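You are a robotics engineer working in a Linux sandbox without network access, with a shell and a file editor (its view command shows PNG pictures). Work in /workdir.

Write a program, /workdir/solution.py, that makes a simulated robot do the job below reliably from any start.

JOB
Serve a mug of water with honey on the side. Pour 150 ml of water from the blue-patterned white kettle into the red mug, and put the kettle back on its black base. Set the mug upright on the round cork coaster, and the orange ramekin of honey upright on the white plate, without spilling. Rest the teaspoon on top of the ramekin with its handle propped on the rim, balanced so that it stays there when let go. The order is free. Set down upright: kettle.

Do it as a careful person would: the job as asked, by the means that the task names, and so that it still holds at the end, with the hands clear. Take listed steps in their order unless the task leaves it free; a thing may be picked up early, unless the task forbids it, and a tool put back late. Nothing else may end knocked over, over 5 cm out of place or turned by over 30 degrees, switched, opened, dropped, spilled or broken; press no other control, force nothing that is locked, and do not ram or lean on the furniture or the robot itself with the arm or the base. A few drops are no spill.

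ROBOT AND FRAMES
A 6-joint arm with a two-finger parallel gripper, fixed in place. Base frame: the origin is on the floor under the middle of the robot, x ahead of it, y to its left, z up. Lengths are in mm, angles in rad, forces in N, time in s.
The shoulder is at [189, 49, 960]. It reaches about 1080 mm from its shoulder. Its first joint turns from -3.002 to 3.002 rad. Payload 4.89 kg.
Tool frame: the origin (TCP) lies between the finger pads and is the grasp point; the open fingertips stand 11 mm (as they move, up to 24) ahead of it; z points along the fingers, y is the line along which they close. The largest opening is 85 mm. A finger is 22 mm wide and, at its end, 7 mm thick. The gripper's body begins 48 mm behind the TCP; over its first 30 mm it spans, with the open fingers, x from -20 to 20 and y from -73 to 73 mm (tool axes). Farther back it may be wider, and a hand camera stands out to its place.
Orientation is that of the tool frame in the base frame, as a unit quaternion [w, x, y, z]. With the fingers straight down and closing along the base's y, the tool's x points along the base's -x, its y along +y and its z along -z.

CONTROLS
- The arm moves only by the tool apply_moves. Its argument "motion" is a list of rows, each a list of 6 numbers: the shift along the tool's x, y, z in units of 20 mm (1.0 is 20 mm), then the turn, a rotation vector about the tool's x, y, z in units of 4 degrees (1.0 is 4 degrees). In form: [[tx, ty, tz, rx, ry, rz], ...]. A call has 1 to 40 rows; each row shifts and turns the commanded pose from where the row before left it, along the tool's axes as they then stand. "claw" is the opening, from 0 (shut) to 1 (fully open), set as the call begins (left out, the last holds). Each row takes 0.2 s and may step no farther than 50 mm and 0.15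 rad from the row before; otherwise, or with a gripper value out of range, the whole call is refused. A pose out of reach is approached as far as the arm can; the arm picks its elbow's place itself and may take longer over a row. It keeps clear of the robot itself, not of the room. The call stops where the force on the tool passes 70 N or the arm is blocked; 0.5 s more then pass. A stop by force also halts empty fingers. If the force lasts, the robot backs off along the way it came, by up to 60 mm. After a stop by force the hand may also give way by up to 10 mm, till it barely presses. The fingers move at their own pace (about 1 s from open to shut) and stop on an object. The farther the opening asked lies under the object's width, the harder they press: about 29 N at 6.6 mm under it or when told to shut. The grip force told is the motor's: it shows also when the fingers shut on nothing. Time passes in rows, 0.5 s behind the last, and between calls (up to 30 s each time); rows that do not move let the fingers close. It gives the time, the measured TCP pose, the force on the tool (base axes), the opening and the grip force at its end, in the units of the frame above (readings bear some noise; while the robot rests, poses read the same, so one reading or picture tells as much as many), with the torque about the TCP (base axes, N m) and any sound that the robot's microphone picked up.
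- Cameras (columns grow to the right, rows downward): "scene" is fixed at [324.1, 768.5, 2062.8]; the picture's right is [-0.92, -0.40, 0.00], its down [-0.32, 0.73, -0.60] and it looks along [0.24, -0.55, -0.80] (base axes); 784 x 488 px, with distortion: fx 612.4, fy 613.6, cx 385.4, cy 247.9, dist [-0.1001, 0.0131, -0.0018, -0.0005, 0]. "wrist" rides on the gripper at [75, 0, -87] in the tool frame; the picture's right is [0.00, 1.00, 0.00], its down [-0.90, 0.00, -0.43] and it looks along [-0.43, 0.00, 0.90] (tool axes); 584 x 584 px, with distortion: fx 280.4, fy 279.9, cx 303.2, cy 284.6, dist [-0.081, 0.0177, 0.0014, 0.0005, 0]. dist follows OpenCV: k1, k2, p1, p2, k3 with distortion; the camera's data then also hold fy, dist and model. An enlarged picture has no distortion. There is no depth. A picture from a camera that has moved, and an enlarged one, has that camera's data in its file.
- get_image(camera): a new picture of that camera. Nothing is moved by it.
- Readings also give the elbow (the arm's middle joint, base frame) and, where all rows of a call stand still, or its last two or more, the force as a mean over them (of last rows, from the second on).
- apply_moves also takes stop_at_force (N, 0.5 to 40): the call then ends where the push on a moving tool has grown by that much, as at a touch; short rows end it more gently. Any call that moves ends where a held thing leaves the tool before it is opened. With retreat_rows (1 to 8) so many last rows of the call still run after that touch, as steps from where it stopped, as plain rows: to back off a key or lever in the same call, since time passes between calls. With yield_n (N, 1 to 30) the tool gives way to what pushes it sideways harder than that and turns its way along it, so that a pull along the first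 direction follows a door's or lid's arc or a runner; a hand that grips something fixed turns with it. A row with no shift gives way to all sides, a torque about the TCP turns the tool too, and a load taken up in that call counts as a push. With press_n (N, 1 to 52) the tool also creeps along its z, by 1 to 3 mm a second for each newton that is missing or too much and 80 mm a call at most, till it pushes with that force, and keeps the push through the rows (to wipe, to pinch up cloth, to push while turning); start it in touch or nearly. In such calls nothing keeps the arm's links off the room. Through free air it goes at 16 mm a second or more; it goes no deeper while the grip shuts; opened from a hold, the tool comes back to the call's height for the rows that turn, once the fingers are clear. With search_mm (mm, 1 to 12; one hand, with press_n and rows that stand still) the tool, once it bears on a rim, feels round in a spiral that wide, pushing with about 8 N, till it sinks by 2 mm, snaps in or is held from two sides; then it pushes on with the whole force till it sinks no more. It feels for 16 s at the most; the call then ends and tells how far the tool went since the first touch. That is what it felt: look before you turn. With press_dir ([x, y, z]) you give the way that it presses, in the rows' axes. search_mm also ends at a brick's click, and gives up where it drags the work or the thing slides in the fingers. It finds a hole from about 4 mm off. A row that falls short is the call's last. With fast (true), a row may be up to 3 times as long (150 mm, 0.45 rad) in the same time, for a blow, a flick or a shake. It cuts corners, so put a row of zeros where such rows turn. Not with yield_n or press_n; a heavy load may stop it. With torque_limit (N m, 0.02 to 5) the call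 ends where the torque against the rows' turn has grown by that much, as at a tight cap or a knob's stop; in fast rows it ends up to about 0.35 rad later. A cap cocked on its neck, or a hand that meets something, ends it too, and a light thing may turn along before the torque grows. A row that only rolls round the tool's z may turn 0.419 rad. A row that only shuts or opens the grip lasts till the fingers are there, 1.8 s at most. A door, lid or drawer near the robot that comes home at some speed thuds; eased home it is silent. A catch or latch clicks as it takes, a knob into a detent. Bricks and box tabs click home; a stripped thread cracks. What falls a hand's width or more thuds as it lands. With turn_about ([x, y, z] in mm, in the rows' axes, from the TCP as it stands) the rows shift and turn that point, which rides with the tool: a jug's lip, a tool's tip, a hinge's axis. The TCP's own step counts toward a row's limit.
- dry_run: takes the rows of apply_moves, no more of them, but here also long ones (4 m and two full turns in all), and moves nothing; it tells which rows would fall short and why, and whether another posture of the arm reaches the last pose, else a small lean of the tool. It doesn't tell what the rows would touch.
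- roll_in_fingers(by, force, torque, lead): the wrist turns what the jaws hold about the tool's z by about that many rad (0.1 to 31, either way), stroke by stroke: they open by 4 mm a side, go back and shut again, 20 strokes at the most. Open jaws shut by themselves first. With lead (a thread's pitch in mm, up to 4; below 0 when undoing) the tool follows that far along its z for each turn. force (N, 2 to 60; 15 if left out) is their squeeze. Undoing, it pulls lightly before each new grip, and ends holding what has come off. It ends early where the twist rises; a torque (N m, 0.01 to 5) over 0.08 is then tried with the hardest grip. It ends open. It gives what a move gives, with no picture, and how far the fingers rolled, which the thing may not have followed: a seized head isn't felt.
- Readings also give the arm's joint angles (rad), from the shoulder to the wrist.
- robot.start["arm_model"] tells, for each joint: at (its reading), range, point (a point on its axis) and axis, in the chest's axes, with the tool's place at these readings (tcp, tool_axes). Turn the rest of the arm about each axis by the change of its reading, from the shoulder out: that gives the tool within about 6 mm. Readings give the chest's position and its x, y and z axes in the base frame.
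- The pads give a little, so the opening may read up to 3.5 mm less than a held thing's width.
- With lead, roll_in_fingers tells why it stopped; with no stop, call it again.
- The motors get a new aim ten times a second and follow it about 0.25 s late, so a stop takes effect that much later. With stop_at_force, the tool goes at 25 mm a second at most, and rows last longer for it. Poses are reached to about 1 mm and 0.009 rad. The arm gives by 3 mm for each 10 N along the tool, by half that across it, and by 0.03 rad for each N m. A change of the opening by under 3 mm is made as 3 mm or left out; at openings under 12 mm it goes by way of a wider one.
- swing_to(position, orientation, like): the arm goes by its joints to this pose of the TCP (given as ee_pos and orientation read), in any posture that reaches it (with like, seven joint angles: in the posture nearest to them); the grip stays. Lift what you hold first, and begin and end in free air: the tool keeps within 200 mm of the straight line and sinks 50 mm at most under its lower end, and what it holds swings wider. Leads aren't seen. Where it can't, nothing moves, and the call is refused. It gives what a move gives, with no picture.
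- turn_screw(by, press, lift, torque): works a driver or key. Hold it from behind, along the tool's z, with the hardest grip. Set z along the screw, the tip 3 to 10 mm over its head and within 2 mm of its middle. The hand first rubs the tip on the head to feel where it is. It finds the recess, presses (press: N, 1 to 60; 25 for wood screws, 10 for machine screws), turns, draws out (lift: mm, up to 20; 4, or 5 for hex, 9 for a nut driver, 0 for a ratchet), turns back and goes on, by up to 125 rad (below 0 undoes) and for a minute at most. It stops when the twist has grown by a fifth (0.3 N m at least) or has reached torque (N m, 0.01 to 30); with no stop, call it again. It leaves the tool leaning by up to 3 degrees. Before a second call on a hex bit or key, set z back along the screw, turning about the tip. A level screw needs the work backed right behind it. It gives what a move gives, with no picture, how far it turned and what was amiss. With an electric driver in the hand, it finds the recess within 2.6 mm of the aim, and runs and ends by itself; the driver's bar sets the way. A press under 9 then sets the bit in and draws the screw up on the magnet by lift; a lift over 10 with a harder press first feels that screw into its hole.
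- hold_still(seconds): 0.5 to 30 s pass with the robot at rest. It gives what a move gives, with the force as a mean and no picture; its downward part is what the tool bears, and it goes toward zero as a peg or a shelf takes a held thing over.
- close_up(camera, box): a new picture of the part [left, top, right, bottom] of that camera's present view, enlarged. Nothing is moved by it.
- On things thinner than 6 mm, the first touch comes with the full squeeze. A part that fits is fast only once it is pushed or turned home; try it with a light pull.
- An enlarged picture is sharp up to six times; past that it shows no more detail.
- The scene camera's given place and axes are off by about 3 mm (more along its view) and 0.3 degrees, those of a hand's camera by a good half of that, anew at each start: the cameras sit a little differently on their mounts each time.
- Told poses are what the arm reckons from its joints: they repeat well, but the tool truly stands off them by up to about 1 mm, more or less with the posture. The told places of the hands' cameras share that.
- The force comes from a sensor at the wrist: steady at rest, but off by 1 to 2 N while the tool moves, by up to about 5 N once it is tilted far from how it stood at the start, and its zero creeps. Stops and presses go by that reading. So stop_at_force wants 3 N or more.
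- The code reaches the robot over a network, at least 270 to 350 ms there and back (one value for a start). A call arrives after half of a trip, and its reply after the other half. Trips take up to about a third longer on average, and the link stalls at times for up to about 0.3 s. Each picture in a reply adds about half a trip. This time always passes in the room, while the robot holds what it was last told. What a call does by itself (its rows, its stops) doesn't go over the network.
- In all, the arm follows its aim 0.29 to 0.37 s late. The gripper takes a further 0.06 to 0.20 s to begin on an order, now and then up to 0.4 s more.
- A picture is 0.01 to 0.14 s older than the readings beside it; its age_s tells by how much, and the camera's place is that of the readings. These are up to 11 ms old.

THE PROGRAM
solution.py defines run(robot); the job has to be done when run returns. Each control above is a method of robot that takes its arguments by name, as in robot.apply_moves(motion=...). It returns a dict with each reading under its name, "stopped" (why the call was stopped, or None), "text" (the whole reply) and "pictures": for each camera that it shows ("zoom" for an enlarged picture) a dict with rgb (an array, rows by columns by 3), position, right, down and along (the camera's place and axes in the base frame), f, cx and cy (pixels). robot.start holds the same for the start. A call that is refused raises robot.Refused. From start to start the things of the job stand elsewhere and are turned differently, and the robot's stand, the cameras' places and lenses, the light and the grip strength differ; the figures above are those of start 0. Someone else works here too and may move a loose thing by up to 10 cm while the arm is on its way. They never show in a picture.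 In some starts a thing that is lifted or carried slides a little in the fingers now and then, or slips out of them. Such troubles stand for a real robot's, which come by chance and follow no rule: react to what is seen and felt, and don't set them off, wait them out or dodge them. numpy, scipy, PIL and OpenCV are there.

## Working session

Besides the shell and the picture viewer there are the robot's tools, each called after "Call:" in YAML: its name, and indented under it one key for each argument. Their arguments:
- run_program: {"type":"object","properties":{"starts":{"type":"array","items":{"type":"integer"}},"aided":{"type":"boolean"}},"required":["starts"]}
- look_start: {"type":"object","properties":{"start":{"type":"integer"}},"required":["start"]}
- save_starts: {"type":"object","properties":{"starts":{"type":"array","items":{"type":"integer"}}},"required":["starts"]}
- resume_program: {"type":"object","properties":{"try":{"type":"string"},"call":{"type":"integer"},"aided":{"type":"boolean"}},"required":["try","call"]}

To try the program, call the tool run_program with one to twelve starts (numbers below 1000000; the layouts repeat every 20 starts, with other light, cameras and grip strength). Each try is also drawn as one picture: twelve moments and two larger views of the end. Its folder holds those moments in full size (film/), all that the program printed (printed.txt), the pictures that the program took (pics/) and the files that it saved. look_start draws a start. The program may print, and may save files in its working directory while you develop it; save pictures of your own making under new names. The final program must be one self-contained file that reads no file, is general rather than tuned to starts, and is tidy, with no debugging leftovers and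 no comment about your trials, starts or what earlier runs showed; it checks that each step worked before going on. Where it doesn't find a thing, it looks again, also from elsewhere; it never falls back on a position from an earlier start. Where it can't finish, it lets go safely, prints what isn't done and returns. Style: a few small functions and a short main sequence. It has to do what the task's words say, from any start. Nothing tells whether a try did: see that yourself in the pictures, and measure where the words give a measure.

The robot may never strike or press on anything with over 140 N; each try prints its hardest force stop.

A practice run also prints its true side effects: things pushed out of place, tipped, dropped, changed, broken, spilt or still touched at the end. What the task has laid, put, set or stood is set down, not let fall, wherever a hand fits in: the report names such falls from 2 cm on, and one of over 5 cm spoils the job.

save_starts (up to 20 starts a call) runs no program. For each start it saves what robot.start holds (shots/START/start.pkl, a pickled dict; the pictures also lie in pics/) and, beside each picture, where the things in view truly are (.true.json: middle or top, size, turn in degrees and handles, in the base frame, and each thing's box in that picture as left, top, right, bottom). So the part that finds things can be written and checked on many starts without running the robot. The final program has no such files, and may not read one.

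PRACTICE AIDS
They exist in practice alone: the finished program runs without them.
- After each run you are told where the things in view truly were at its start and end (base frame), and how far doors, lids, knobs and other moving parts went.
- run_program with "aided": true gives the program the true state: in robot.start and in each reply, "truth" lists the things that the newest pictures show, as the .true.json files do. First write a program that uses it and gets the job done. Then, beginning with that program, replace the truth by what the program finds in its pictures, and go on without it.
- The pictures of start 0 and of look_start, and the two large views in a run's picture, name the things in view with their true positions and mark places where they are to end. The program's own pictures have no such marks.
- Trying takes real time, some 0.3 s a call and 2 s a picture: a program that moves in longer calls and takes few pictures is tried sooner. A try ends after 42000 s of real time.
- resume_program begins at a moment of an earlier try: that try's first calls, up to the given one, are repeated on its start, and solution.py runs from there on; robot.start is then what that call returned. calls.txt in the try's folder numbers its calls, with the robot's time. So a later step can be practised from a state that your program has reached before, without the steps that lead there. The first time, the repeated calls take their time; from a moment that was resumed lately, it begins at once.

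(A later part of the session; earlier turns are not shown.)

```bash
cd /workdir; cat src/c_spoon.py src/d_kettle_vision.py src/e_arm.py
```

```text
def edge_map(view, near, z, cells, grain):
    """Sharp edges in a level plane, as complex numbers of twice their direction."""
    fine = int(round(grain / 0.5))
    light = view.from_above(near, z, cells * fine, 0.5)[2]
    slope = np.nan_to_num(np.dstack(np.gradient(cv2.GaussianBlur(light, (0, 0), 0.6))))
    slope = (slope - cv2.GaussianBlur(slope, (0, 0), 8)) @ [1j, 1]
    edges = slope ** 2 / (np.abs(slope) ** 2 + 0.015 ** 2)
    edges = cv2.GaussianBlur(np.dstack([edges.real, edges.imag]), (0, 0), 0.4 + 0.5 * fine)
    return edges[::fine, ::fine] @ np.array([1, 1j], np.complex64)


def spoon_outline():
    """The sides of the handle and the quarters of the bowl, as their height, their points and the way these face."""
    x = np.linspace(-64, 4, 10)
    lines = [(2.3, x + 1j * np.interp(x, [-66, 6], [5.7, 2.9]), -np.ones(10))]
    for angles in np.linspace(0.15, 1.0, 6), np.linspace(1.3, 2.75, 7):
        facing = np.exp(2j * np.arctan2(19.3 * np.sin(angles), 13.3 * np.cos(angles)))
        lines.append((7.5, 50 + 19.3 * np.cos(angles) + 13.3j * np.sin(angles), facing))
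    return lines + [(z, points.conj(), facing.conj()) for z, points, facing in lines]


def best_spoon(view, near, reach, grain, yaws):
    """The pose in which all parts of the spoon's outline meet edges, and how well they do."""
    cells, border = int(reach / grain), int(75 / grain)
    width = 2 * cells + 1
    maps = {z: edge_map(view, near, near[2] + z, cells + border, grain) for z in (2.3, 7.5)}

    def match(z, points, facing, turn):
        corners = np.round(points * turn / grain) + border * (1 + 1j)
        weights = np.conj(facing * turn ** 2).astype(np.complex64)
        total = sum(maps[z][int(c.imag):, int(c.real):][:width, :width] * w for c, w in zip(corners, weights))
        return np.maximum(total.real / len(points), 0.02)

    best = (-1, 0, 0, 0)
    for yaw in yaws:
        score = np.prod([match(*line, np.exp(1j * np.radians(yaw))) for line in spoon_outline()], axis=0) ** (1 / 6)
        best = max(best, (score.max(), *np.unravel_index(score.argmax(), score.shape), yaw))
    score, row, column, yaw = best
    return shift(*(near + grain * np.array([column - cells, row - cells, 0]))) @ spin("z", yaw), score


# The kettle is a cone with three rows of ten blue diamonds. Its handle's middle line, as (x, z):
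HANDLE = np.array([(-94, 160), (-109, 155), (-123, 133), (-127, 107), (-122, 84), (-113, 64), (-97, 53)])
DIAMOND = np.array([26.9j, 13.9 + 2j, 8.5 - 10.6j, -15.2j])
SPOUT = np.array([125, 0, 168])


def bluest_ray(view):
    """The ray to the part of a picture that is richest in fine blue lines."""
    rg, gb, light = np.moveaxis(cv2.GaussianBlur(view.colour, (0, 0), 1), -1, 0)
    blue = cv2.morphologyEx(np.maximum(-rg - gb, 0), cv2.MORPH_TOPHAT, np.ones((11, 11)))
    blue = cv2.GaussianBlur(ramp(blue, 0.08, 0.2) * (light > -1.2), (0, 0), 20)
    return view.rays(np.argwhere(blue == blue.max())[:1, ::-1])[0]


def coloured_rays(view):
    """Rays to an even sample of the deep blue pixels, of the pale ones beside them, and of all pale ones."""
    rg, gb, light = np.moveaxis(cv2.GaussianBlur(view.colour, (0, 0), 0.7), -1, 0)
    blue = (rg + gb < -0.4) & (rg < -0.12) & (light > -2)
    pale = (rg + gb > -0.15) & (light > -0.9)
    beside = pale & (cv2.dilate(blue.astype(np.uint8), np.ones((7, 7))) > 0)
    drawn = np.random.default_rng(0).random(blue.shape) < min(500 / (blue.sum() + 1), 0.3)
    return [view.rays(np.argwhere(drawn & kind)[:, ::-1]) for kind in (blue, beside, pale)]


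def off_pattern(kettle, eye, rays):
    """How far each ray misses the blue pattern of a kettle in this pose; below zero inside it."""
    start, rays = put(inv(kettle), eye), rays @ kettle[:3, :3]
    radius, slope = 81.1 - 0.075 * start[2], -0.075 * rays[:, 2]
    a = rays[:, 0] ** 2 + rays[:, 1] ** 2 - slope ** 2
    b = rays[:, :2] @ start[:2] - radius * slope
    c = start[:2] @ start[:2] - radius ** 2
    x, y, z = (start + rays * ((-b - np.sqrt(np.maximum(b * b - a * c, 0))) / a)[:, None]).T
    around = np.degrees(np.arctan2(y, x))
    spot = 1.27 * np.abs((around + [[0], [18], [0]]) % 36 - 18) + 1j * (z - [[41], [89.1], [137.2]])
    miss = np.abs(spot) - 4.5
    for corner, side in zip(DIAMOND, np.diff(DIAMOND)):
        miss = np.minimum(miss, np.abs(spot - corner - side * np.clip(((spot - corner) / side).real, 0, 1)) - 1.6)
    miss = miss.min(axis=0)
    miss = np.maximum(miss, 2 * ramp(z, 148, 152) - 2)      # the top row lacks its tips
    facing = np.clip(-(x * rays[:, 0] + y * rays[:, 1]) / np.hypot(x, y), 0.3, 1)
    return miss * facing + np.maximum(np.hypot(x, y) - 81.1 + 0.075 * z, 0)


def best_kettle(view, guesses, pivot=(0, 0, 90), doubt=(20, 20, 10, 3, 3, 8)):
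    """The kettle's pose, fitted from the best of the guesses; None if the pattern is not seen.

    The doubt is how far a guess may be off: in mm along the kettle's axes, and in degrees around them at the pivot.
    """
    middle = put(guesses[0], [0, 0, 90]) - view.eye
    blue, beside, pale = (rays[norm(np.cross(rays, middle), axis=1) < 140] for rays in coloured_rays(view))
    if len(blue) < 60:
        return None

    def misfit(x, guess, scale, others):
        miss = off_pattern(nudged(guess, pivot, x * doubt), view.eye, np.vstack([blue, others]))
        miss = np.maximum(np.r_[miss[:len(blue)], -miss[len(blue):]] + 0.3, 0)
        return np.r_[np.sqrt(np.log1p((miss / scale) ** 2) * 200 / len(blue)), x]

    def fitted(guess):
        x = np.zeros(6)
        for scale, others in ((6, beside[:0]), (1.5, beside)):
            x = least_squares(misfit, x, args=(guess, scale, others), ftol=1e-3).x
        return nudged(guess, pivot, x * doubt)

    def agreement(kettle):
        """High if the blue lies on the pattern, and nothing pale does."""
        right = np.sum(off_pattern(kettle, view.eye, blue) < 0.7)
        return right / (len(blue) + np.sum(off_pattern(kettle, view.eye, pale) < -0.3))

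    kettle = max(map(fitted, guesses), key=agreement)
    return kettle if agreement(kettle) > 0.5 else None


def handle_seen(view, kettle):
    """How much of the handle's outline is seen where a kettle in this pose has it."""
    line = np.insert(HANDLE, 1, 0, axis=1)
    line = put(kettle, np.concatenate([np.linspace(a, b, 4, endpoint=False) for a, b in zip(line, line[1:])]))
    across = np.cross(np.gradient(line, axis=0), line - view.eye)
    across /= norm(across, axis=1, keepdims=True)
    light = view.sample(line[:, None] + across[:, None] * np.arange(-14, 15)[:, None], 1)[2]
    slope = np.diff(np.nan_to_num(light), axis=1)
    edges = np.abs((slope / (np.abs(slope) + 0.02)).mean(axis=0))
    return np.minimum(edges[:11], edges[15:26]).max()


# ---------------------------------------------------------------- the arm

JOINTS = [0, 1, 3, 4, 5, 6]
CAMERA = np.array([75, 0, -87])
HUB = shift(560, -50, 1130) @ spin("y", 180)

# The hand and the tall things as balls (x, y, z, radius).
HAND = np.array([(75, 0, -90, 28), (-45, 0, -105, 28), (0, 40, -55, 26), (0, -40, -55, 26)])
FINGERS = np.array([(0, 0, 2, 22)])
BALLS = {"mug": [(0, 0, 40, 42), (55, 0, 55, 30), *((*point, 22) for point in circle(20, 73, 6))],
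         "ramekin": [(*point, 22) for point in circle(22, 20, 6)],
         "spoon": [(60, 0, 10, 10), (-60, 0, 10, 10)],
         "kettle": [(0, 0, 45, 88), (0, 0, 135, 80), (-95, 0, 110, 48), (95, 0, 75, 22), (120, 0, 160, 16)]}

# The kitchen as boxes, from the kettle's base in its corner: x to the left wall, y away from the right one.
FAR = 3000
ROOM = np.array([((-415, -FAR, 0), (FAR, FAR, COUNTER)),        # left counter
                 ((-FAR, -FAR, 0), (FAR, 425, COUNTER)),        # right counter
                 ((225, -FAR, 0), (FAR, FAR, FAR)),             # left wall
                 ((-FAR, -FAR, 0), (FAR, -205, FAR)),           # right wall
                 ((-380, -FAR, 1355), (FAR, 120, FAR)),         # wall cabinet
                 ((-FAR, -FAR, 1080), (-430, -120, FAR)),       # curtains
                 ((190, 110, 900), (FAR, 160, 1125)),           # plug and cord
                 ((-1050, -FAR, 900), (-880, 110, 1400))])      # tap


def balls_at(pose, balls):
    balls = np.array(balls, float)
    return np.c_[put(pose, balls[:, :3]), balls[:, 3]]


class Arm:
    """The robot, with what it knows of the room and of the things in it."""

    def __init__(self, robot):
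        self.robot = robot
        self.note(robot.start)
        self.zero, self.limits, self.points, self.axes = (
            np.array(robot.start["arm_model"][key])[JOINTS] for key in ("at", "range", "point", "axis"))
        self.points = self.points + robot.start["chest position"]
        self.tool = self.pose
        self.room = None        # the frame of ROOM
        self.things = {}        # where each thing was last seen or put
        self.held = None        # the name of the thing in the hand
        self.in_hand = None     # its pose in the tool frame

    def note(self, reading):
        w, x, y, z = reading["orientation"]
        self.pose = shift(*reading["ee_pos"])
        self.pose[:3, :3] = Rotation.from_quat([x, y, z, w]).as_matrix()
        self.joints = np.array(reading["joint angles"])[JOINTS]
        self.gripping = reading["finger_gap"] > 0.8 and reading["finger_force"] > 8
        self.stopped = reading["stopped"]

    def links(self, joints):
        """The tool's pose at these joint angles, and a point and the axis of each joint."""
        turns = Rotation.from_rotvec(self.axes * (joints - self.zero)[:, None]).as_matrix()
        pose, points, axes = np.eye(4), [], []
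        for point, axis, turn in zip(self.points, self.axes, turns):
            points.append(put(pose, point))
            axes.append(pose[:3, :3] @ axis)
            step = shift(*(point - turn @ point))
            step[:3, :3] = turn
            pose = pose @ step
        return pose @ self.tool, np.array(points), np.array(axes)

    def solve(self, goal, joints):
        """The nearby joint angles for a pose; None near a joint's limit or a singular posture."""
        for _ in range(12):
            pose, points, axes = self.links(joints)
            error = np.r_[goal[:3, 3] - pose[:3, 3], 300 * Rotation.from_matrix(goal[:3, :3] @ pose[:3, :3].T).as_rotvec()]
            if norm(error) < 1:
                inside = (self.limits[:, 0] + 0.1 < joints).all() and (joints < self.limits[:, 1] - 0.1).all()
                return joints if inside and joints[2] > 0.3 and abs(np.sin(joints[4])) > 0.2 else None
            slopes = np.c_[np.cross(axes, pose[:3, 3] - points), 300 * axes].T
            joints = joints + np.clip(np.linalg.lstsq(slopes, error, rcond=None)[0], -0.4, 0.4)
        return None

    def gaps(self, joints, touching):
        """The least distance of the arm, with its load, from each part of the room and each tall thing."""
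        pose, (_, shoulder, elbow, wrist1, wrist2, _), axes = self.links(joints)
        side, wrist3 = axes[1], put(pose, [0, 0, -242])
        rods = [(shoulder, elbow + 131 * side, 58), (elbow + 140 * side, elbow, 65), (elbow, wrist1, 45),
                (wrist1 - 20 * side, wrist2, 46), (wrist2 + 25 * axes[4], wrist3, 46),
                (put(pose, [0, 0, -262]), put(pose, [0, 0, -90]), 46)]
        arm = np.vstack([np.linspace([*a, r], [*b, r], 6) for a, b, r in rods] + [balls_at(pose, HAND)])
        load = [balls_at(pose @ self.in_hand, BALLS[self.held])] if self.held else []
        own = np.vstack([arm, balls_at(pose, FINGERS), *load])[:, None]
        inside = put(inv(self.room), own[..., :3])
        room = norm(inside - np.clip(inside, ROOM[:, 0], ROOM[:, 1]), axis=2) - own[..., 3]
        room[len(arm):, :2] = np.inf    # fingers and load may come down to the counter
        gaps = list(room.min(axis=0))
        for name in self.things.keys() & BALLS.keys() - {self.held, touching}:
            other = balls_at(self.things[name], BALLS[name])
            gaps.append((norm(own[..., :3] - other[:, :3], axis=2) - own[..., 3] - other[:, 3]).min())
        return np.array(gaps)

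    def risk(self, route, then, touching):
        """How much closer than 20 mm to things a route comes, with the poses that are to follow it."""
        joints, worst = self.joints, 0
        for poses, spared in (([self.pose, *route], None), ([route[-1], *then], touching)):
            for pose in in_steps(poses, 40, 10):
                joints = self.solve(pose, joints)
                if joints is None:
                    return np.inf
                worst = max(worst, norm(np.maximum(20 - self.gaps(joints, spared), 0)))
        return worst

    def travel(self, options, touching=None, speed=200, **extra):
        """Go by a clear route to the first pose of one of the options, and return that option.

        An option is a list of poses to be taken in turn. Earlier options are preferred.
        """
        best = (np.inf,)
        for rank, (goal, *then) in enumerate(options):
            low, high = sorted((self.pose[2, 3], goal[2, 3]))
            routes = [[goal]] + [[raised(pose, z - pose[2, 3]) for pose in (self.pose, goal)] + [goal]
                                 for z in (high, low, high + 70, high + 140)]
            for detour, route in enumerate(routes):
                if 0.1 * rank + detour < best[0]:
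                    cost = self.risk(route, then, touching) + 0.1 * rank + detour
                    best = min(best, (cost, route, [goal, *then]), key=lambda choice: choice[0])
        if best[0] > 35:
            raise Trouble("there is no clear way")
        self.move(*best[1], speed=speed, **extra)
        return best[2]

    def rows(self, poses, speed, turn):
        """The rows that go straight through the poses at so many mm and degrees a second."""
        way = [self.pose, *in_steps([self.pose, *poses], speed / 5, turn / 5)]
        steps = [inv(a) @ b for a, b in zip(way, way[1:])]
        return np.array([[*step[:3, 3] / 20, *Rotation.from_matrix(step[:3, :3]).as_rotvec(degrees=True) / 4]
                         for step in steps]).tolist()

    def move(self, *poses, speed=100, turn=30, gap=None, touch=None):
        """Go through the poses, or till a touch of so many N."""
        rows = self.rows(poses, speed, turn)
        options = ({} if gap is None else {"claw": gap / 85}) | ({"stop_at_force": touch} if touch else {})
        for first in range(0, len(rows), 40):
            self.note(self.robot.apply_moves(motion=rows[first:first + 40], **options))
            if self.stopped:
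                break
        if not touch and (self.stopped or norm(self.pose[:3, 3] - poses[-1][:3, 3]) > 12):
            raise Trouble(f"the arm fell short: {self.stopped}")

    def grip(self, gap):
        self.note(self.robot.apply_moves(motion=[[0] * 6] * 4, claw=gap / 85))

    def swing(self, joints):
        """Change the arm's posture, in free air."""
        pose = self.links(joints)[0]
        x, y, z, w = Rotation.from_matrix(pose[:3, :3]).as_quat().tolist()
        self.note(self.robot.swing_to(position=pose[:3, 3].tolist(), orientation=[w, x, y, z],
                                      like=np.insert(joints, 2, 0).tolist()))

    def weigh(self, *poses):
        """Go through the poses, if any, and rest; the load on the wrist in g, and the time."""
        reading = self.robot.apply_moves(motion=self.rows(poses, 70, 15) + [[0] * 6] * 5)
        self.note(reading)
        if self.stopped:
            raise Trouble(f"the arm fell short: {self.stopped}")
        return -102 * reading["mean force"][2], reading["time"]

    def look(self, camera="wrist"):
        return View(self.robot.get_image(camera=camera)["pictures"][camera], self.robot)
```

```bash
cd /workdir; cat src/f_find.py src/g_carry.py
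```

```text
# ---------------------------------------------------------------- finding things

LEAST_SCORE = {"mug": 0.3, "ramekin": 0.25, "coaster": 0.25, "plate": 0.3, "base": 0.3}

# Places, from the kettle's corner, over which the hand's camera covers the counter.
SWEEP = [(-520, -150), (-520, 110), (-280, 110), (-280, -150), (-560, -400), (-520, 370), (-280, 370)]


def spot_spoon(view, near, reach):
    """The spoon mirrors its surroundings and looks much like the fork, so it is sought in enlarged parts of a view."""
    offsets, reach = ((-70, 70), 70) if reach > 70 else ((0,), reach)
    for x, y in product(offsets, offsets):
        middle = near[:3, 3] + (x, y, 0)
        pose, score = best_spoon(view.enlarged(middle, reach + 65), middle, reach, 1.5, range(0, 360, 3))
        if score > 0.2:
            yaws = bearing(pose[:, 0]) + np.arange(-4, 4.1, 0.5)
            pose, score = best_spoon(view.enlarged(pose[:3, 3], 75), pose[:3, 3], 5, 0.5, yaws)
            if score > (0.52 if reach > 25 else 0.45):
                return pose
    return None


def spot(view, name, near, reach):
    """The thing's pose within reach of a place, if the picture shows it there."""
    if name == "spoon":
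        return spot_spoon(view, near, reach)
    pose, _ = best_circle(view, name, near[:3, 3], reach, 1.5)
    pose, score = best_circle(view, name, pose[:3, 3], 5, 0.5)
    if score < LEAST_SCORE[name]:
        return None
    return pose @ spin("z", mug_turn(view, pose)) if name == "mug" else pose


def look_at(arm, name, near, slant=8):
    """Bring the hand's camera over a thing's place, so many degrees off the vertical, and take a picture."""
    top = shift(*near[:3, 3]) @ shift(0, 0, SIZE[name][1])
    arm.travel([top @ spin("z", outward(top) + turn) @ spin("y", 180 - slant - pitch) @ shift(0, 0, -distance)
                @ spin("y", 8) @ shift(*-CAMERA)]
               for pitch, distance, turn in product((0, 20, 40), (290, 230), (0, 40, -40)))
    return arm.look()


def scene_guess(view, name):
    return best_circle(view, name, np.array([680, 0, COUNTER]), 480, 2)[0]


def places_to_look(arm, name):
    """Where the thing was last seen, where the scene camera has it, and then everywhere."""
    if name in arm.things:
        yield arm.things[name]
    if name in OUTLINE:
        yield scene_guess(arm.look("scene"), name)
    for x, y in SWEEP:
        yield shift(*arm.room[:2, 3] + (x, y), COUNTER)


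def find(arm, name):
    for near in places_to_look(arm, name):
        pose = spot(look_at(arm, name, near), name, near, 140)
        if pose is not None and apart(pose, near) > 50:
            pose = spot(look_at(arm, name, pose), name, pose, 30)
        if pose is not None:
            arm.things[name] = pose
            return pose
    raise Trouble(f"the {name} is not to be seen")


def standing(kettle):
    """The nearest pose in which the kettle is upright at the height of its base."""
    return shift(*kettle[:2, 3], COUNTER + SEAT["base"]) @ spin("z", bearing(kettle[:, 0]))


def spot_kettle(arm):
    """The kettle's pose, if the hand's camera shows its pattern and its handle."""
    view = arm.look()
    ray = bluest_ray(view)
    view = view.enlarged(view.eye + 500 * ray, 170)
    kettle = best_kettle(view, [standing(shift(*(view.eye + distance * ray))) @ spin("z", turn)
                                for distance, turn in product(range(400, 800, 50), (0, 12, 24))])
    if kettle is None:
        return None
    turns = [kettle @ spin("z", turn) for turn in range(0, 360, 36)]
    turns = [pose for pose in turns if pose[:3, 0] @ ray > -0.7]
    *_, (second, _), (best, pose) = sorted(((handle_seen(view, pose), pose) for pose in turns), key=lambda p: p[0])
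    return standing(pose) if best > max(0.3, 1.25 * second) else None


def find_kettle(arm):
    """Find the kettle, and with it the corner of the room."""
    for y, turn in ((0, 0), (200, -20), (-150, 15), (0, 45), (0, -45)):
        pose = shift(0, y, 0) @ HUB @ spin("z", -turn) @ spin("y", -60)
        if arm.room is None:
            arm.move(pose, speed=200, gap=30)
        else:
            arm.travel([[pose]])
        kettle = spot_kettle(arm)
        if kettle is not None:
            arm.things["kettle"] = kettle
            arm.room = shift(*kettle[:2, 3], 0) @ spin("z", 45)
            return
    raise Trouble("the kettle is not to be seen")


# ---------------------------------------------------------------- carrying the mug, the ramekin and the spoon

TURNS = (0, 30, -30, 60, -60, 85, -85)      # of the hand, from straight away from the robot
CARRY_HEIGHT = {"mug": 30, "ramekin": 32, "spoon": 66}
# How wide the fingers open for each thing, and how far they draw back to be clear of it.
OPEN = {"mug": (30, 55), "ramekin": (30, 45), "spoon": (20, 45), "kettle": (54, 70)}
RIM = {"mug": (38.3, 79, 0), "ramekin": (39.5, 41.5, 15)}       # radius and height of the pinch, lean of the wall
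SPOON_SEAT = shift(-10.5, 0, 0)     # on the ramekin: the bowl on one side of the rim, the handle on the other


def grips(name, thing, pitches):
    """Poses of the hand astride a rim, away from any handle, or astride the spoon's neck."""
    if name == "spoon":
        ahead = np.cos(np.radians(bearing(thing[:, 0]) - outward(thing))) > 0
        for pitch, turn in product(pitches[:2], (0, 180) if ahead else (180, 0)):
            yield thing @ shift(16, 0, pitch / 5) @ spin("z", turn) @ spin("y", 180 - pitch) @ shift(0, 0, -25)
        return
    radius, height, lean = RIM[name]
    for pitch, turn, side in product(pitches, TURNS, (1, -1)):
        pinch = shift(*thing[:3, 3]) @ spin("z", outward(thing) + turn) @ shift(0, side * radius, height + pitch / 9)
        if name != "mug" or (inv(thing) @ pinch)[0, 3] < 5:
            yield pinch @ spin("x", -side * lean) @ spin("y", 180 - pitch) @ shift(0, 0, -10)


def pick_up(arm, name, bound_for):
    """Take a thing from above; with the hand leaning outward where the arm has to reach far."""
    thing = find(arm, name)
    pitches = (0, 20, 35, 45, 55)[int(norm(bound_for[:2, 3] - FIRST_JOINT) > 830):]
    _, grip = arm.travel(([raised(grip, 52), grip] for grip in grips(name, thing, pitches)), touching=name, gap=30)
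    now = spot(arm.look(), name, thing, 6)
    if now is None:
        raise Trouble(f"the {name} has moved")
    change = now @ inv(thing) if name == "spoon" else shift(*(now - thing)[:3, 3])
    arm.things[name], arm.held = change @ thing, name
    if name == "spoon":
        arm.move(raised(change @ grip, 10), touch=5, gap=20)
        arm.move(raised(change @ grip, -8), speed=8, touch=4)
        arm.move(raised(arm.pose, 2))
    else:
        arm.move(raised(change @ grip, 35))
        arm.move(change @ grip, touch=6)
    if norm((inv(change @ grip) @ arm.pose)[:3, 3]) > 5:
        raise Trouble(f"the fingers did not get astride the {name}")
    arm.grip(0)
    arm.in_hand = inv(arm.pose) @ arm.things[name]
    arm.move(raised(arm.pose, COUNTER + CARRY_HEIGHT[name] - thing[2, 3]), speed=40)
    if not arm.gripping:
        raise Trouble(f"the {name} is not in the hand")


def ways_down(arm, place):
    """For each turn of the hand, its poses over a place and with the held thing standing there."""
    own_turn = bearing(-inv(arm.in_hand)[:, 0])
    for turn in TURNS:
        seat = SPOON_SEAT if arm.held == "spoon" else np.eye(4)
        down = shift(*place[:3, 3]) @ spin("z", outward(place) + turn - own_turn) @ seat @ inv(arm.in_hand)
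        yield [raised(down, COUNTER + CARRY_HEIGHT[arm.held] - place[2, 3]), down]


def beside(arm, hand, place):
    """The hand's pose, shifted level till the camera sees a place past the thing that it holds."""
    ray = hand[:3, :3] @ [-0.1, -arm.in_hand[1, 3] / 130, 1]
    eye = put(hand, CAMERA)
    return shift(*(place[:3, 3] - eye - ray * (place[2, 3] - eye[2]) / ray[2])) @ hand


def carry_to(arm, support):
    """Carry the held thing over its support, following that by sight; the pose in which to set it down."""
    rise = 0
    for _ in range(5):
        before = arm.things[support]
        place = raised(before, SEAT[support])
        _, over, down = arm.travel(([beside(arm, raised(over, rise), place), over, down]
                                    for over, down in ways_down(arm, place)), touching=support, speed=120)
        now = spot(arm.look(), support, before, 10 if rise == 0 else 130)
        if now is not None and apart(now, before) < 15:
            arm.things[support], change = now, shift(*(now - before)[:3, 3])
            arm.move(change @ over)
            return change @ down
        arm.things[support], rise = (before, rise + 70) if now is None else (now, 0)
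    raise Trouble(f"the {support} is not to be seen")


def set_down(arm, down, force=4):
    """Lower the held thing till it is borne, and let go."""
    arm.move(raised(down, -10), speed=6 if arm.held == "spoon" else 12, touch=force)
    if not (arm.stopped and arm.gripping):
        raise Trouble(f"the {arm.held} was not felt to land")
    arm.things[arm.held] = down @ arm.in_hand
    release(arm)


def release(arm):
    gap, back = OPEN[arm.held]
    arm.grip(gap)
    arm.held = None
    arm.move(arm.pose @ shift(0, 0, -back), speed=70)


def lies_on(arm, name, support):
    """Look whether the thing is in its place on the support."""
    view = look_at(arm, support, arm.things[support], slant=30 if support == "coaster" else 8)
    under = spot(view, support, arm.things[support], 12)
    thing = None if under is None else spot(view, name, raised(under, SEAT[support]), 25)
    if thing is None:
        return False
    arm.things[name], arm.things[support] = thing, under
    return apart(thing @ inv(SPOON_SEAT) if name == "spoon" else thing, under) < 10


def serve(arm, name, support):
    """Put a thing on its support, unless it is there."""
    if name in arm.things and apart(arm.things[name], arm.things[support]) < 30 and lies_on(arm, name, support):
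        return
    pick_up(arm, name, find(arm, support))
    set_down(arm, carry_to(arm, support))
    if not lies_on(arm, name, support):
        raise Trouble(f"the {name} is not on the {support}")


def bring_mug(arm):
    """Stand the mug on a free part of the counter where the arm has room to pour."""
    others = [(find(arm, "coaster"), 48), (arm.things["ramekin"], 80), (arm.things["plate"], 125)]
    sites = [arm.room @ shift(x, y, COUNTER) for x, y in ((0, 470), (50, 500), (70, 430), (-50, 430), (40, 590))]
    site = max(sites, key=lambda site: min(70, *(apart(site, other) - radius for other, radius in others)))
    if apart(find(arm, "mug"), site) > 50:
        pick_up(arm, "mug", site)
        set_down(arm, arm.travel(ways_down(arm, site), speed=120)[1])
        if apart(find(arm, "mug"), site) > 50:
            raise Trouble("the mug is not where it was put")
```

```bash
cd /workdir; cat src/h_pour.py src/z_main.py; cat dev/log.py; cat dev/build.py
```

```text
# ---------------------------------------------------------------- the kettle
# It hangs from its handle like a pendulum, so the fingers stay level, and the camera tells how it sits in them.

PAST_KETTLE = np.array([-0.534, 0.413, 0.738])      # a line of sight of the hand's camera that stays free
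POUR_HEADINGS = (105, 90, 120, 75, 135, 60, 45)
FOOT, MIDDLE = (0, 0, 0), (0, 0, 90)
CARRY_TILT = 20


def turn_wrist(arm, level):
    """Take the posture for a level hand, or that for a hand that points down."""
    if (arm.joints[4] < 0) != level:
        down = arm.solve(HUB, arm.zero)
        flipped = np.r_[down[:3], down[3] - np.pi / 2, -0.5, 0.8]
        arm.travel([[arm.links(down if level else flipped)[0]]])
        arm.swing(flipped if level else down)


def level_hand(heading, roll, dip=0):
    """A hand that comes from the left of a kettle with this heading of its spout."""
    return spin("z", heading) @ spin("x", dip) @ spin("y", roll) @ spin("x", 90) @ spin("z", 180)


def heading_of(hand):
    return bearing(hand[:, 2]) + 90


def pitch_of(kettle):
    return bearing([kettle[2, 2], -kettle[2, 0]])


def holding(arm, point, place, heading, tilt):
    """The hand's pose that tilts the kettle so far, with one of its points at a place.

    Near upright, the kettle swings aside like a door; the fingers then dip or rise to bring it back.
    """
    up = arm.in_hand[:3, 2]
    dip = np.clip(-np.degrees(up[2] + 0.3 * arm.in_hand[2, 0]), -9, 9) * ramp(tilt, 45, 20)
    hand = level_hand(heading, bearing([-up[1], up[0]]) + tilt, dip)
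    return shift(*(place - put(hand @ arm.in_hand, point))) @ hand


def track(arm):
    """Look how the kettle sits in the hand, for it swings and turns in the fingers."""
    pivot = inv(arm.in_hand)[:3, 3]
    guesses = [nudged(arm.pose @ arm.in_hand, pivot, (0, 0, 0, swing, tilt, swing))
               for tilt, swing in product((0, -12, 12, -24, 24), (0, 8, -8))]
    kettle = best_kettle(arm.look(), guesses, pivot, (2, 2, 4, 6, 8, 6))
    if kettle is None or not arm.gripping:
        raise Trouble("the kettle is not in the hand")
    arm.in_hand = inv(arm.pose) @ kettle
    return kettle


def take_kettle(arm):
    """Lift the kettle with one finger through its handle; its weight in g."""
    find_kettle(arm)
    turn_wrist(arm, level=True)
    before = arm.things["kettle"]
    grips = [before @ shift(-122, 0, 116) @ level_hand(askew, 55) @ shift(0, 0, -2) for askew in (5, 10, 15)]
    _, grip, _ = arm.travel(([grip @ shift(0, 0, -95), grip, raised(grip, 50)] for grip in grips),
                            touching="kettle", gap=OPEN["kettle"][0])
    tare, _ = arm.weigh()
    kettle = best_kettle(arm.look(), [before])
    if kettle is None or apart(kettle, before) > 25:
        raise Trouble("the kettle has moved")
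    kettle = standing(kettle)
    grip = kettle @ inv(before) @ grip
    arm.things.update(kettle=kettle, base=raised(kettle, -SEAT["base"]))
    arm.held, arm.in_hand = "kettle", inv(grip) @ kettle
    arm.move(grip @ shift(0, 0, -45))
    arm.move(grip, touch=8)
    if arm.stopped:
        raise Trouble("the fingers did not get astride the kettle's handle")
    arm.grip(0)
    arm.move(raised(arm.pose, 45), speed=20)
    load, _ = arm.weigh()
    kettle = track(arm)
    away = put(kettle, MIDDLE) + (-130, 0, 30)
    arm.move(holding(arm, MIDDLE, away, heading_of(grip) + 15, CARRY_TILT), speed=70, turn=15)
    track(arm)
    return load - tare


def peek(arm, name, headings, tilt, height):
    """Look past the held kettle whether a thing is still in its place, and follow it if it is not."""
    def hand_for(heading):
        hand = holding(arm, FOOT, np.zeros(3), heading, tilt)
        ray, top = hand[:3, :3] @ PAST_KETTLE, put(before, (0, 0, SIZE[name][1]))
        return shift(*(top + ray * height / ray[2] - put(hand, CAMERA))) @ hand

    for _ in range(3):
        before = arm.things[name]
        arm.travel(([hand_for(heading)] for heading in headings), speed=90, turn=15)
        track(arm)
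        now = spot(arm.look(), name, before, 130)
        if now is None or apart(now, before) < 10:
            return now is not None
        arm.things[name] = shift(*(now - before)[:3, 3]) @ before
    return False


def pouring(arm, heading, tilt):
    """The hand's pose for the tilted kettle, with its spout as low over the mug as its body allows."""
    height = 93 + np.interp(tilt, [20, 45, 55, 62, 70, 75], [190, 135, 80, 32, 16, 12])
    place = arm.things["mug"][:3, 3] + put(spin("z", heading), (-14, 0, height))
    return holding(arm, SPOUT, place, heading, tilt)


def let_run(arm, pose, amount):
    """Tilt to a pose and rest while water runs, till this amount is out or the flow ebbs; how much has run.

    The scale's zero jumps with every move, so only changes at rest are used, and the flow
    is reckoned back to the move and on to the next one.
    """
    readings = [arm.weigh(pose)]
    track(arm)
    while True:
        readings.append(arm.weigh())
        loads, times = np.array(readings).T
        flows = -np.diff(loads) / np.diff(times)
        run = 1.5 * flows[0] + loads[0] - loads[-1] + 1.5 * flows[-1]
        if run + flows[-1] > amount or flows[-1] < 2.5:
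            return run


def pour(arm, amount, weight):
    """Tilt the kettle step by step till about this amount has run; the heavier it is, the sooner that begins."""
    if not peek(arm, "mug", POUR_HEADINGS, CARRY_TILT, 225):
        raise Trouble("the mug is not in its place")
    start, *_ = arm.travel(([pouring(arm, heading, tilt) for tilt in (CARRY_TILT, 45, 62, 80, 105)]
                            for heading in POUR_HEADINGS), touching="mug", speed=90, turn=15)
    heading, dry, poured = heading_of(start), 66 - (weight - 1550) / 25, 0
    for _ in range(60):
        tilt = pitch_of(arm.pose @ arm.in_hand)
        if tilt < dry - 1:
            arm.move(pouring(arm, heading, min(tilt + (18 if tilt < 35 else 9), dry + 2)), speed=70, turn=15)
            track(arm)
        else:
            run = let_run(arm, pouring(arm, heading, tilt + np.clip((amount - poured) / 35, 1, 2.5)), amount - poured)
            poured += run if poured or run > 8 else 0
        if poured > amount - 5 or tilt > 100:
            return


def right_kettle(arm):
    """Tilt the kettle back around its middle, a little higher than it is, till it is seen to be upright."""
    kettle = arm.pose @ arm.in_hand
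    middle = put(kettle, MIDDLE) + (0, 0, 20)
    for _ in range(9):
        if pitch_of(kettle) < 3:
            return
        arm.move(holding(arm, MIDDLE, middle, heading_of(arm.pose), max(-2, pitch_of(kettle) - 25)), speed=90, turn=20)
        kettle = track(arm)


def return_kettle(arm):
    right_kettle(arm)
    turn = bearing(arm.things["kettle"][:, 0])
    peek(arm, "base", turn + np.array([50, 65, 35, 80]), 0, 215)
    home = put(arm.things["base"], (0, 0, SEAT["base"]))
    over, _ = arm.travel(([holding(arm, FOOT, home + (0, 0, rise), turn + askew, 0) for rise in (40, 0)]
                          for askew in (5, 12, 19, 26)), speed=80, turn=12)
    track(arm)
    for _ in range(5):
        arm.move(holding(arm, FOOT, home + (0, 0, 20), heading_of(over), 0), speed=40, turn=10)
        kettle = track(arm)
        if norm(kettle[:2, 3] - home[:2]) < 2.5 and abs(pitch_of(kettle)) < 1.5:
            break
    set_down(arm, shift(*(home - kettle[:3, 3])) @ arm.pose, force=10)
    kettle = best_kettle(arm.look(), [standing(kettle)])
    if kettle is None or tilt_of(kettle) > 2.5 or norm(kettle[:3, 3] - home) > 8:
        raise Trouble("the kettle does not stand on its base")
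    turn_wrist(arm, level=False)


def measure(arm):
    """Look into the mug from the side; how many ml it holds."""
    mug = arm.things["mug"]
    view = look_at(arm, "mug", mug, slant=32).enlarged(put(mug, (0, 0, 70)), 65)
    mug = spot(view, "mug", mug, 8)
    if mug is None:
        raise Trouble("the mug has moved")
    return water_in(view, mug)


def serve_water(arm):
    """Pour by the scale, rather too little than too much, and make up for what the level then shows to be missing."""
    bring_mug(arm)
    for _ in range(4):
        missing = WANTED_ML - measure(arm)
        if missing < 10:
            return
        pour(arm, min(missing, 143), take_kettle(arm))
        return_kettle(arm)
    raise Trouble("the mug does not fill")


# ---------------------------------------------------------------- the job

def let_go(arm):
    """Put back whatever is in the hand, and draw the hand away."""
    if arm.held == "kettle" and arm.gripping:
        return_kettle(arm)
    elif arm.held and arm.gripping:
        down = arm.things[arm.held] @ inv(arm.in_hand)
        arm.travel([[raised(down, CARRY_HEIGHT[arm.held])]], speed=120)
        set_down(arm, down)
    elif arm.held:
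        arm.things[arm.held] = shift(*(arm.pose @ arm.in_hand)[:2, 3], COUNTER)
        release(arm)
    turn_wrist(arm, level=False)


def put_down_here(arm):
    set_down(arm, raised(arm.pose, COUNTER - (arm.pose @ arm.in_hand)[2, 3]), force=10)


def works(arm, step, *names):
    try:
        step(arm, *names)
    except (Trouble, arm.robot.Refused) as trouble:
        print(f"Trouble: {trouble}")
        return False
    return True


def attempt(arm, step, *names):
    """Do a step, freeing the hand and starting anew if it goes wrong; whether it got done."""
    for _ in range(4):
        if works(arm, step, *names):
            return True
        if not any(works(arm, let_go) for _ in range(3)) and arm.held and not works(arm, put_down_here):
            break
    return False


def survey(arm):
    view = View(arm.robot.start["pictures"]["scene"])
    arm.things = {name: scene_guess(view, name) for name in ("mug", "ramekin", "coaster", "plate")}
    find_kettle(arm)
    find(arm, "mug")


def withdraw(arm):
    arm.travel([[HUB]])


def run(robot):
    arm = Arm(robot)
    if not attempt(arm, survey):
        print("Not done: the whole job")
        return
    attempt(arm, serve, "ramekin", "plate")
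    done = {"water in the mug, kettle on its base": not arm.held and attempt(arm, serve_water)}
    for name, support in (("mug", "coaster"), ("ramekin", "plate"), ("spoon", "ramekin")):
        done[f"{name} on the {support}"] = not arm.held and attempt(arm, serve, name, support)
    attempt(arm, withdraw)
    print("Done" if all(done.values()) else "Not done: " + "; ".join(part for part in done if not done[part]))
# ======== development wrapper ========
import pickle as _pk, sys as _sys, traceback as _tb
np.set_printoptions(suppress=True, precision=1, linewidth=220)
_L = {"calls": [], "t": 0.0, "truth": {}, "states": {}, "views": [], "arm": None}
_NAME = {'mug': 'mug', 'ramekin': 'ramekin', 'coaster': 'cork coaster', 'plate': 'side plate', 'spoon': 'teaspoon', 'kettle': 'ceramic kettle', 'base': 'kettle base'}
_F = open("log.txt", "w")
def _p(*a): _print("%3d %5.1f" % (len(_L["calls"]), _L["t"]), *a, file=_F, flush=True)
_print = print
def print(*a): _p(*a); _print(*a)
def _truth(r):
    t = r.get("truth")
    if t is not None and r.get("pictures"):
        t = t["things"] if isinstance(t, dict) else t
        _L["truth"] = {x["name"]: x for x in t}
class _Robot:
    def __init__(s, robot): s.r = robot; s.start = robot.start; s.Refused = robot.Refused; _truth(s.start)
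    def __getattr__(s, name):
        def call(**kw):
            a = _L["arm"]
            if a is not None: _L["states"][len(_L["calls"])] = {k: (dict(v) if k == "things" else v) for k, v in a.__dict__.items() if k != "robot"}
            r = getattr(s.r, name)(**kw); _L["t"] = r.get("time", _L["t"]); _truth(r)
            _L["calls"].append((name, kw, {k: ({c: {x: y for x, y in p.items() if x != "rgb"} for c, p in v.items()} if k == "pictures" else v) for k, v in r.items()}))
            snd = [l for l in r["text"].split("\n") if "sound" in l or "hear" in l]
            if r.get("stopped") or snd or "stop_at_force" in kw or kw.get("claw") == 0:
                _p("   ", name, "STOP" if r.get("stopped") else "", str(r.get("stopped"))[:150], r.get("ee_pos"), "F", r.get("force"), "gap", r.get("finger_gap"), r.get("finger_force"), snd)
            return r
        return call
def _tr(name, pose):
    t = _L["truth"].get(_NAME.get(name))
    if t is None or pose is None: return "" if t is None else "truth %s" % t["centre"]
    if name == "kettle": return "err c %s h %s tilt %s" % (put(pose, [-6.5, 0, 89]) - t["centre"], put(pose, [-125.6, 0, 115]) - t["handles"][0], t["tilt"])
    c = np.array(t["centre"], float); c[2] = t["foot_top_z"][0]; yaw = t["yaw"] + 90 * (name == "spoon")
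    if name == "mug": c[:2] -= 19.5 * np.array([np.cos(np.radians(yaw)), np.sin(np.radians(yaw))])
    return "err %s" % (pose[:3, 3] - c) + (" dyaw %.1f" % ((bearing(pose[:, 0]) - yaw + 180) % 360 - 180) if name in ("mug", "spoon") else "") + " tilt %s" % t["tilt"]
def _wrap(name, show, owner=None):
    f = getattr(owner, name) if owner else globals()[name]
    def g(*a, **k):
        out = f(*a, **k); show(out, *a, **k); return out
    setattr(owner, name, g) if owner else globals().__setitem__(name, g)
def _enter(name):
    f = globals()[name]
    def g(*a, **k):
        _p("==", name, [x if isinstance(x, str) else round(float(x), 1) for x in a[1:] if isinstance(x, (str, float, int))]); return f(*a, **k)
    globals()[name] = g
_wrap("best_circle", lambda o, *a: _L.__setitem__("score", o[1])); _wrap("best_spoon", lambda o, *a: (_L.__setitem__("score", o[1]), _p("   spoon", a[2], "%.2f" % o[1], _tr("spoon", o[0]))))
def _spot(o, view, name, near, reach):
    _L["views"].append((len(_L["calls"]), name, near, reach, view.grey, o, _L["score"]))
    _p("spot", name, reach, "score %.2f" % _L["score"], None if o is None else o[:3, 3], _tr(name, o))
_wrap("spot", _spot)
def _kettle(o, view, guesses, *more):
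    a = _L["arm"]
    if o is None: return _p("kettle None", len(coloured_rays(view)[0]), _tr("kettle", None))
    h = inv(o) @ a.pose; rays, _, pale = coloured_rays(view)
    _p("kettle", o[:3, 3], "tilt %.1f pitch %.1f beta %.1f" % (tilt_of(o), pitch_of(o), (bearing(o[:, 1]) - 90) % 360), "tcp", h[:3, 3], "phi %.1f psi %.1f lean %.1f" % (np.degrees(np.arctan2(h[2, 0], -h[2, 1])), bearing(h[:, 2]) + 90, -np.degrees(np.arcsin(h[2, 2]))),
       "gap", _L["gap"], "agree %.2f" % (np.sum(off_pattern(o, view.eye, rays) < .7) / (len(rays) + np.sum(off_pattern(o, view.eye, pale[norm(np.cross(pale, put(o, [0, 0, 90]) - view.eye), axis=1) < 140]) < -.3))), _tr("kettle", o))
_wrap("best_kettle", _kettle)
_wrap("note", lambda o, a, r: _L.update(gap=r["finger_gap"], arm=a if hasattr(a, "in_hand") else _L["arm"]), Arm)
_wrap("water_in", lambda o, v, m: _p("WATER %.1f" % o, "view %.1f" % np.degrees(np.arcsin((v.eye[2] - m[2, 3] - 93) / norm(v.eye - put(m, [0, 0, 93]))))))
_wrap("weigh", lambda o, a, *s: _p("      load %.1f" % o[0], "roll %.2f" % bearing([-a.pose[2, 1], a.pose[2, 0]]), "moved" if s else ""), Arm)
_wrap("let_run", lambda o, a, p, n: _p("run %.1f of %.1f" % (o, n)))
_wrap("spot_kettle", lambda o, a: _p("spot_kettle", None if o is None else (o[:3, 3], round(bearing(o[:, 0]), 1))))
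_wrap("lies_on", lambda o, a, n, s: _p("lies_on", n, s, o))
for _n in ("serve", "pick_up", "carry_to", "set_down", "bring_mug", "take_kettle", "peek", "measure", "pour", "right_kettle", "return_kettle"): _enter(_n)
_run = run
def run(robot):
    try: globals().get("_main", _run)(_Robot(robot))
    except Exception: print(_tb.format_exc())
    _L.pop("arm"); _pk.dump(_L, open("log.pkl", "wb"))
import sys,glob
src=''.join(open(f).read() for f in sorted(glob.glob('/workdir/src/*.py')))
for extra in sys.argv[1:]: src+='\n\n'+open(extra).read()
open('/workdir/solution.py','w').write(src); print(len(src.split('\n')),'lines')
```

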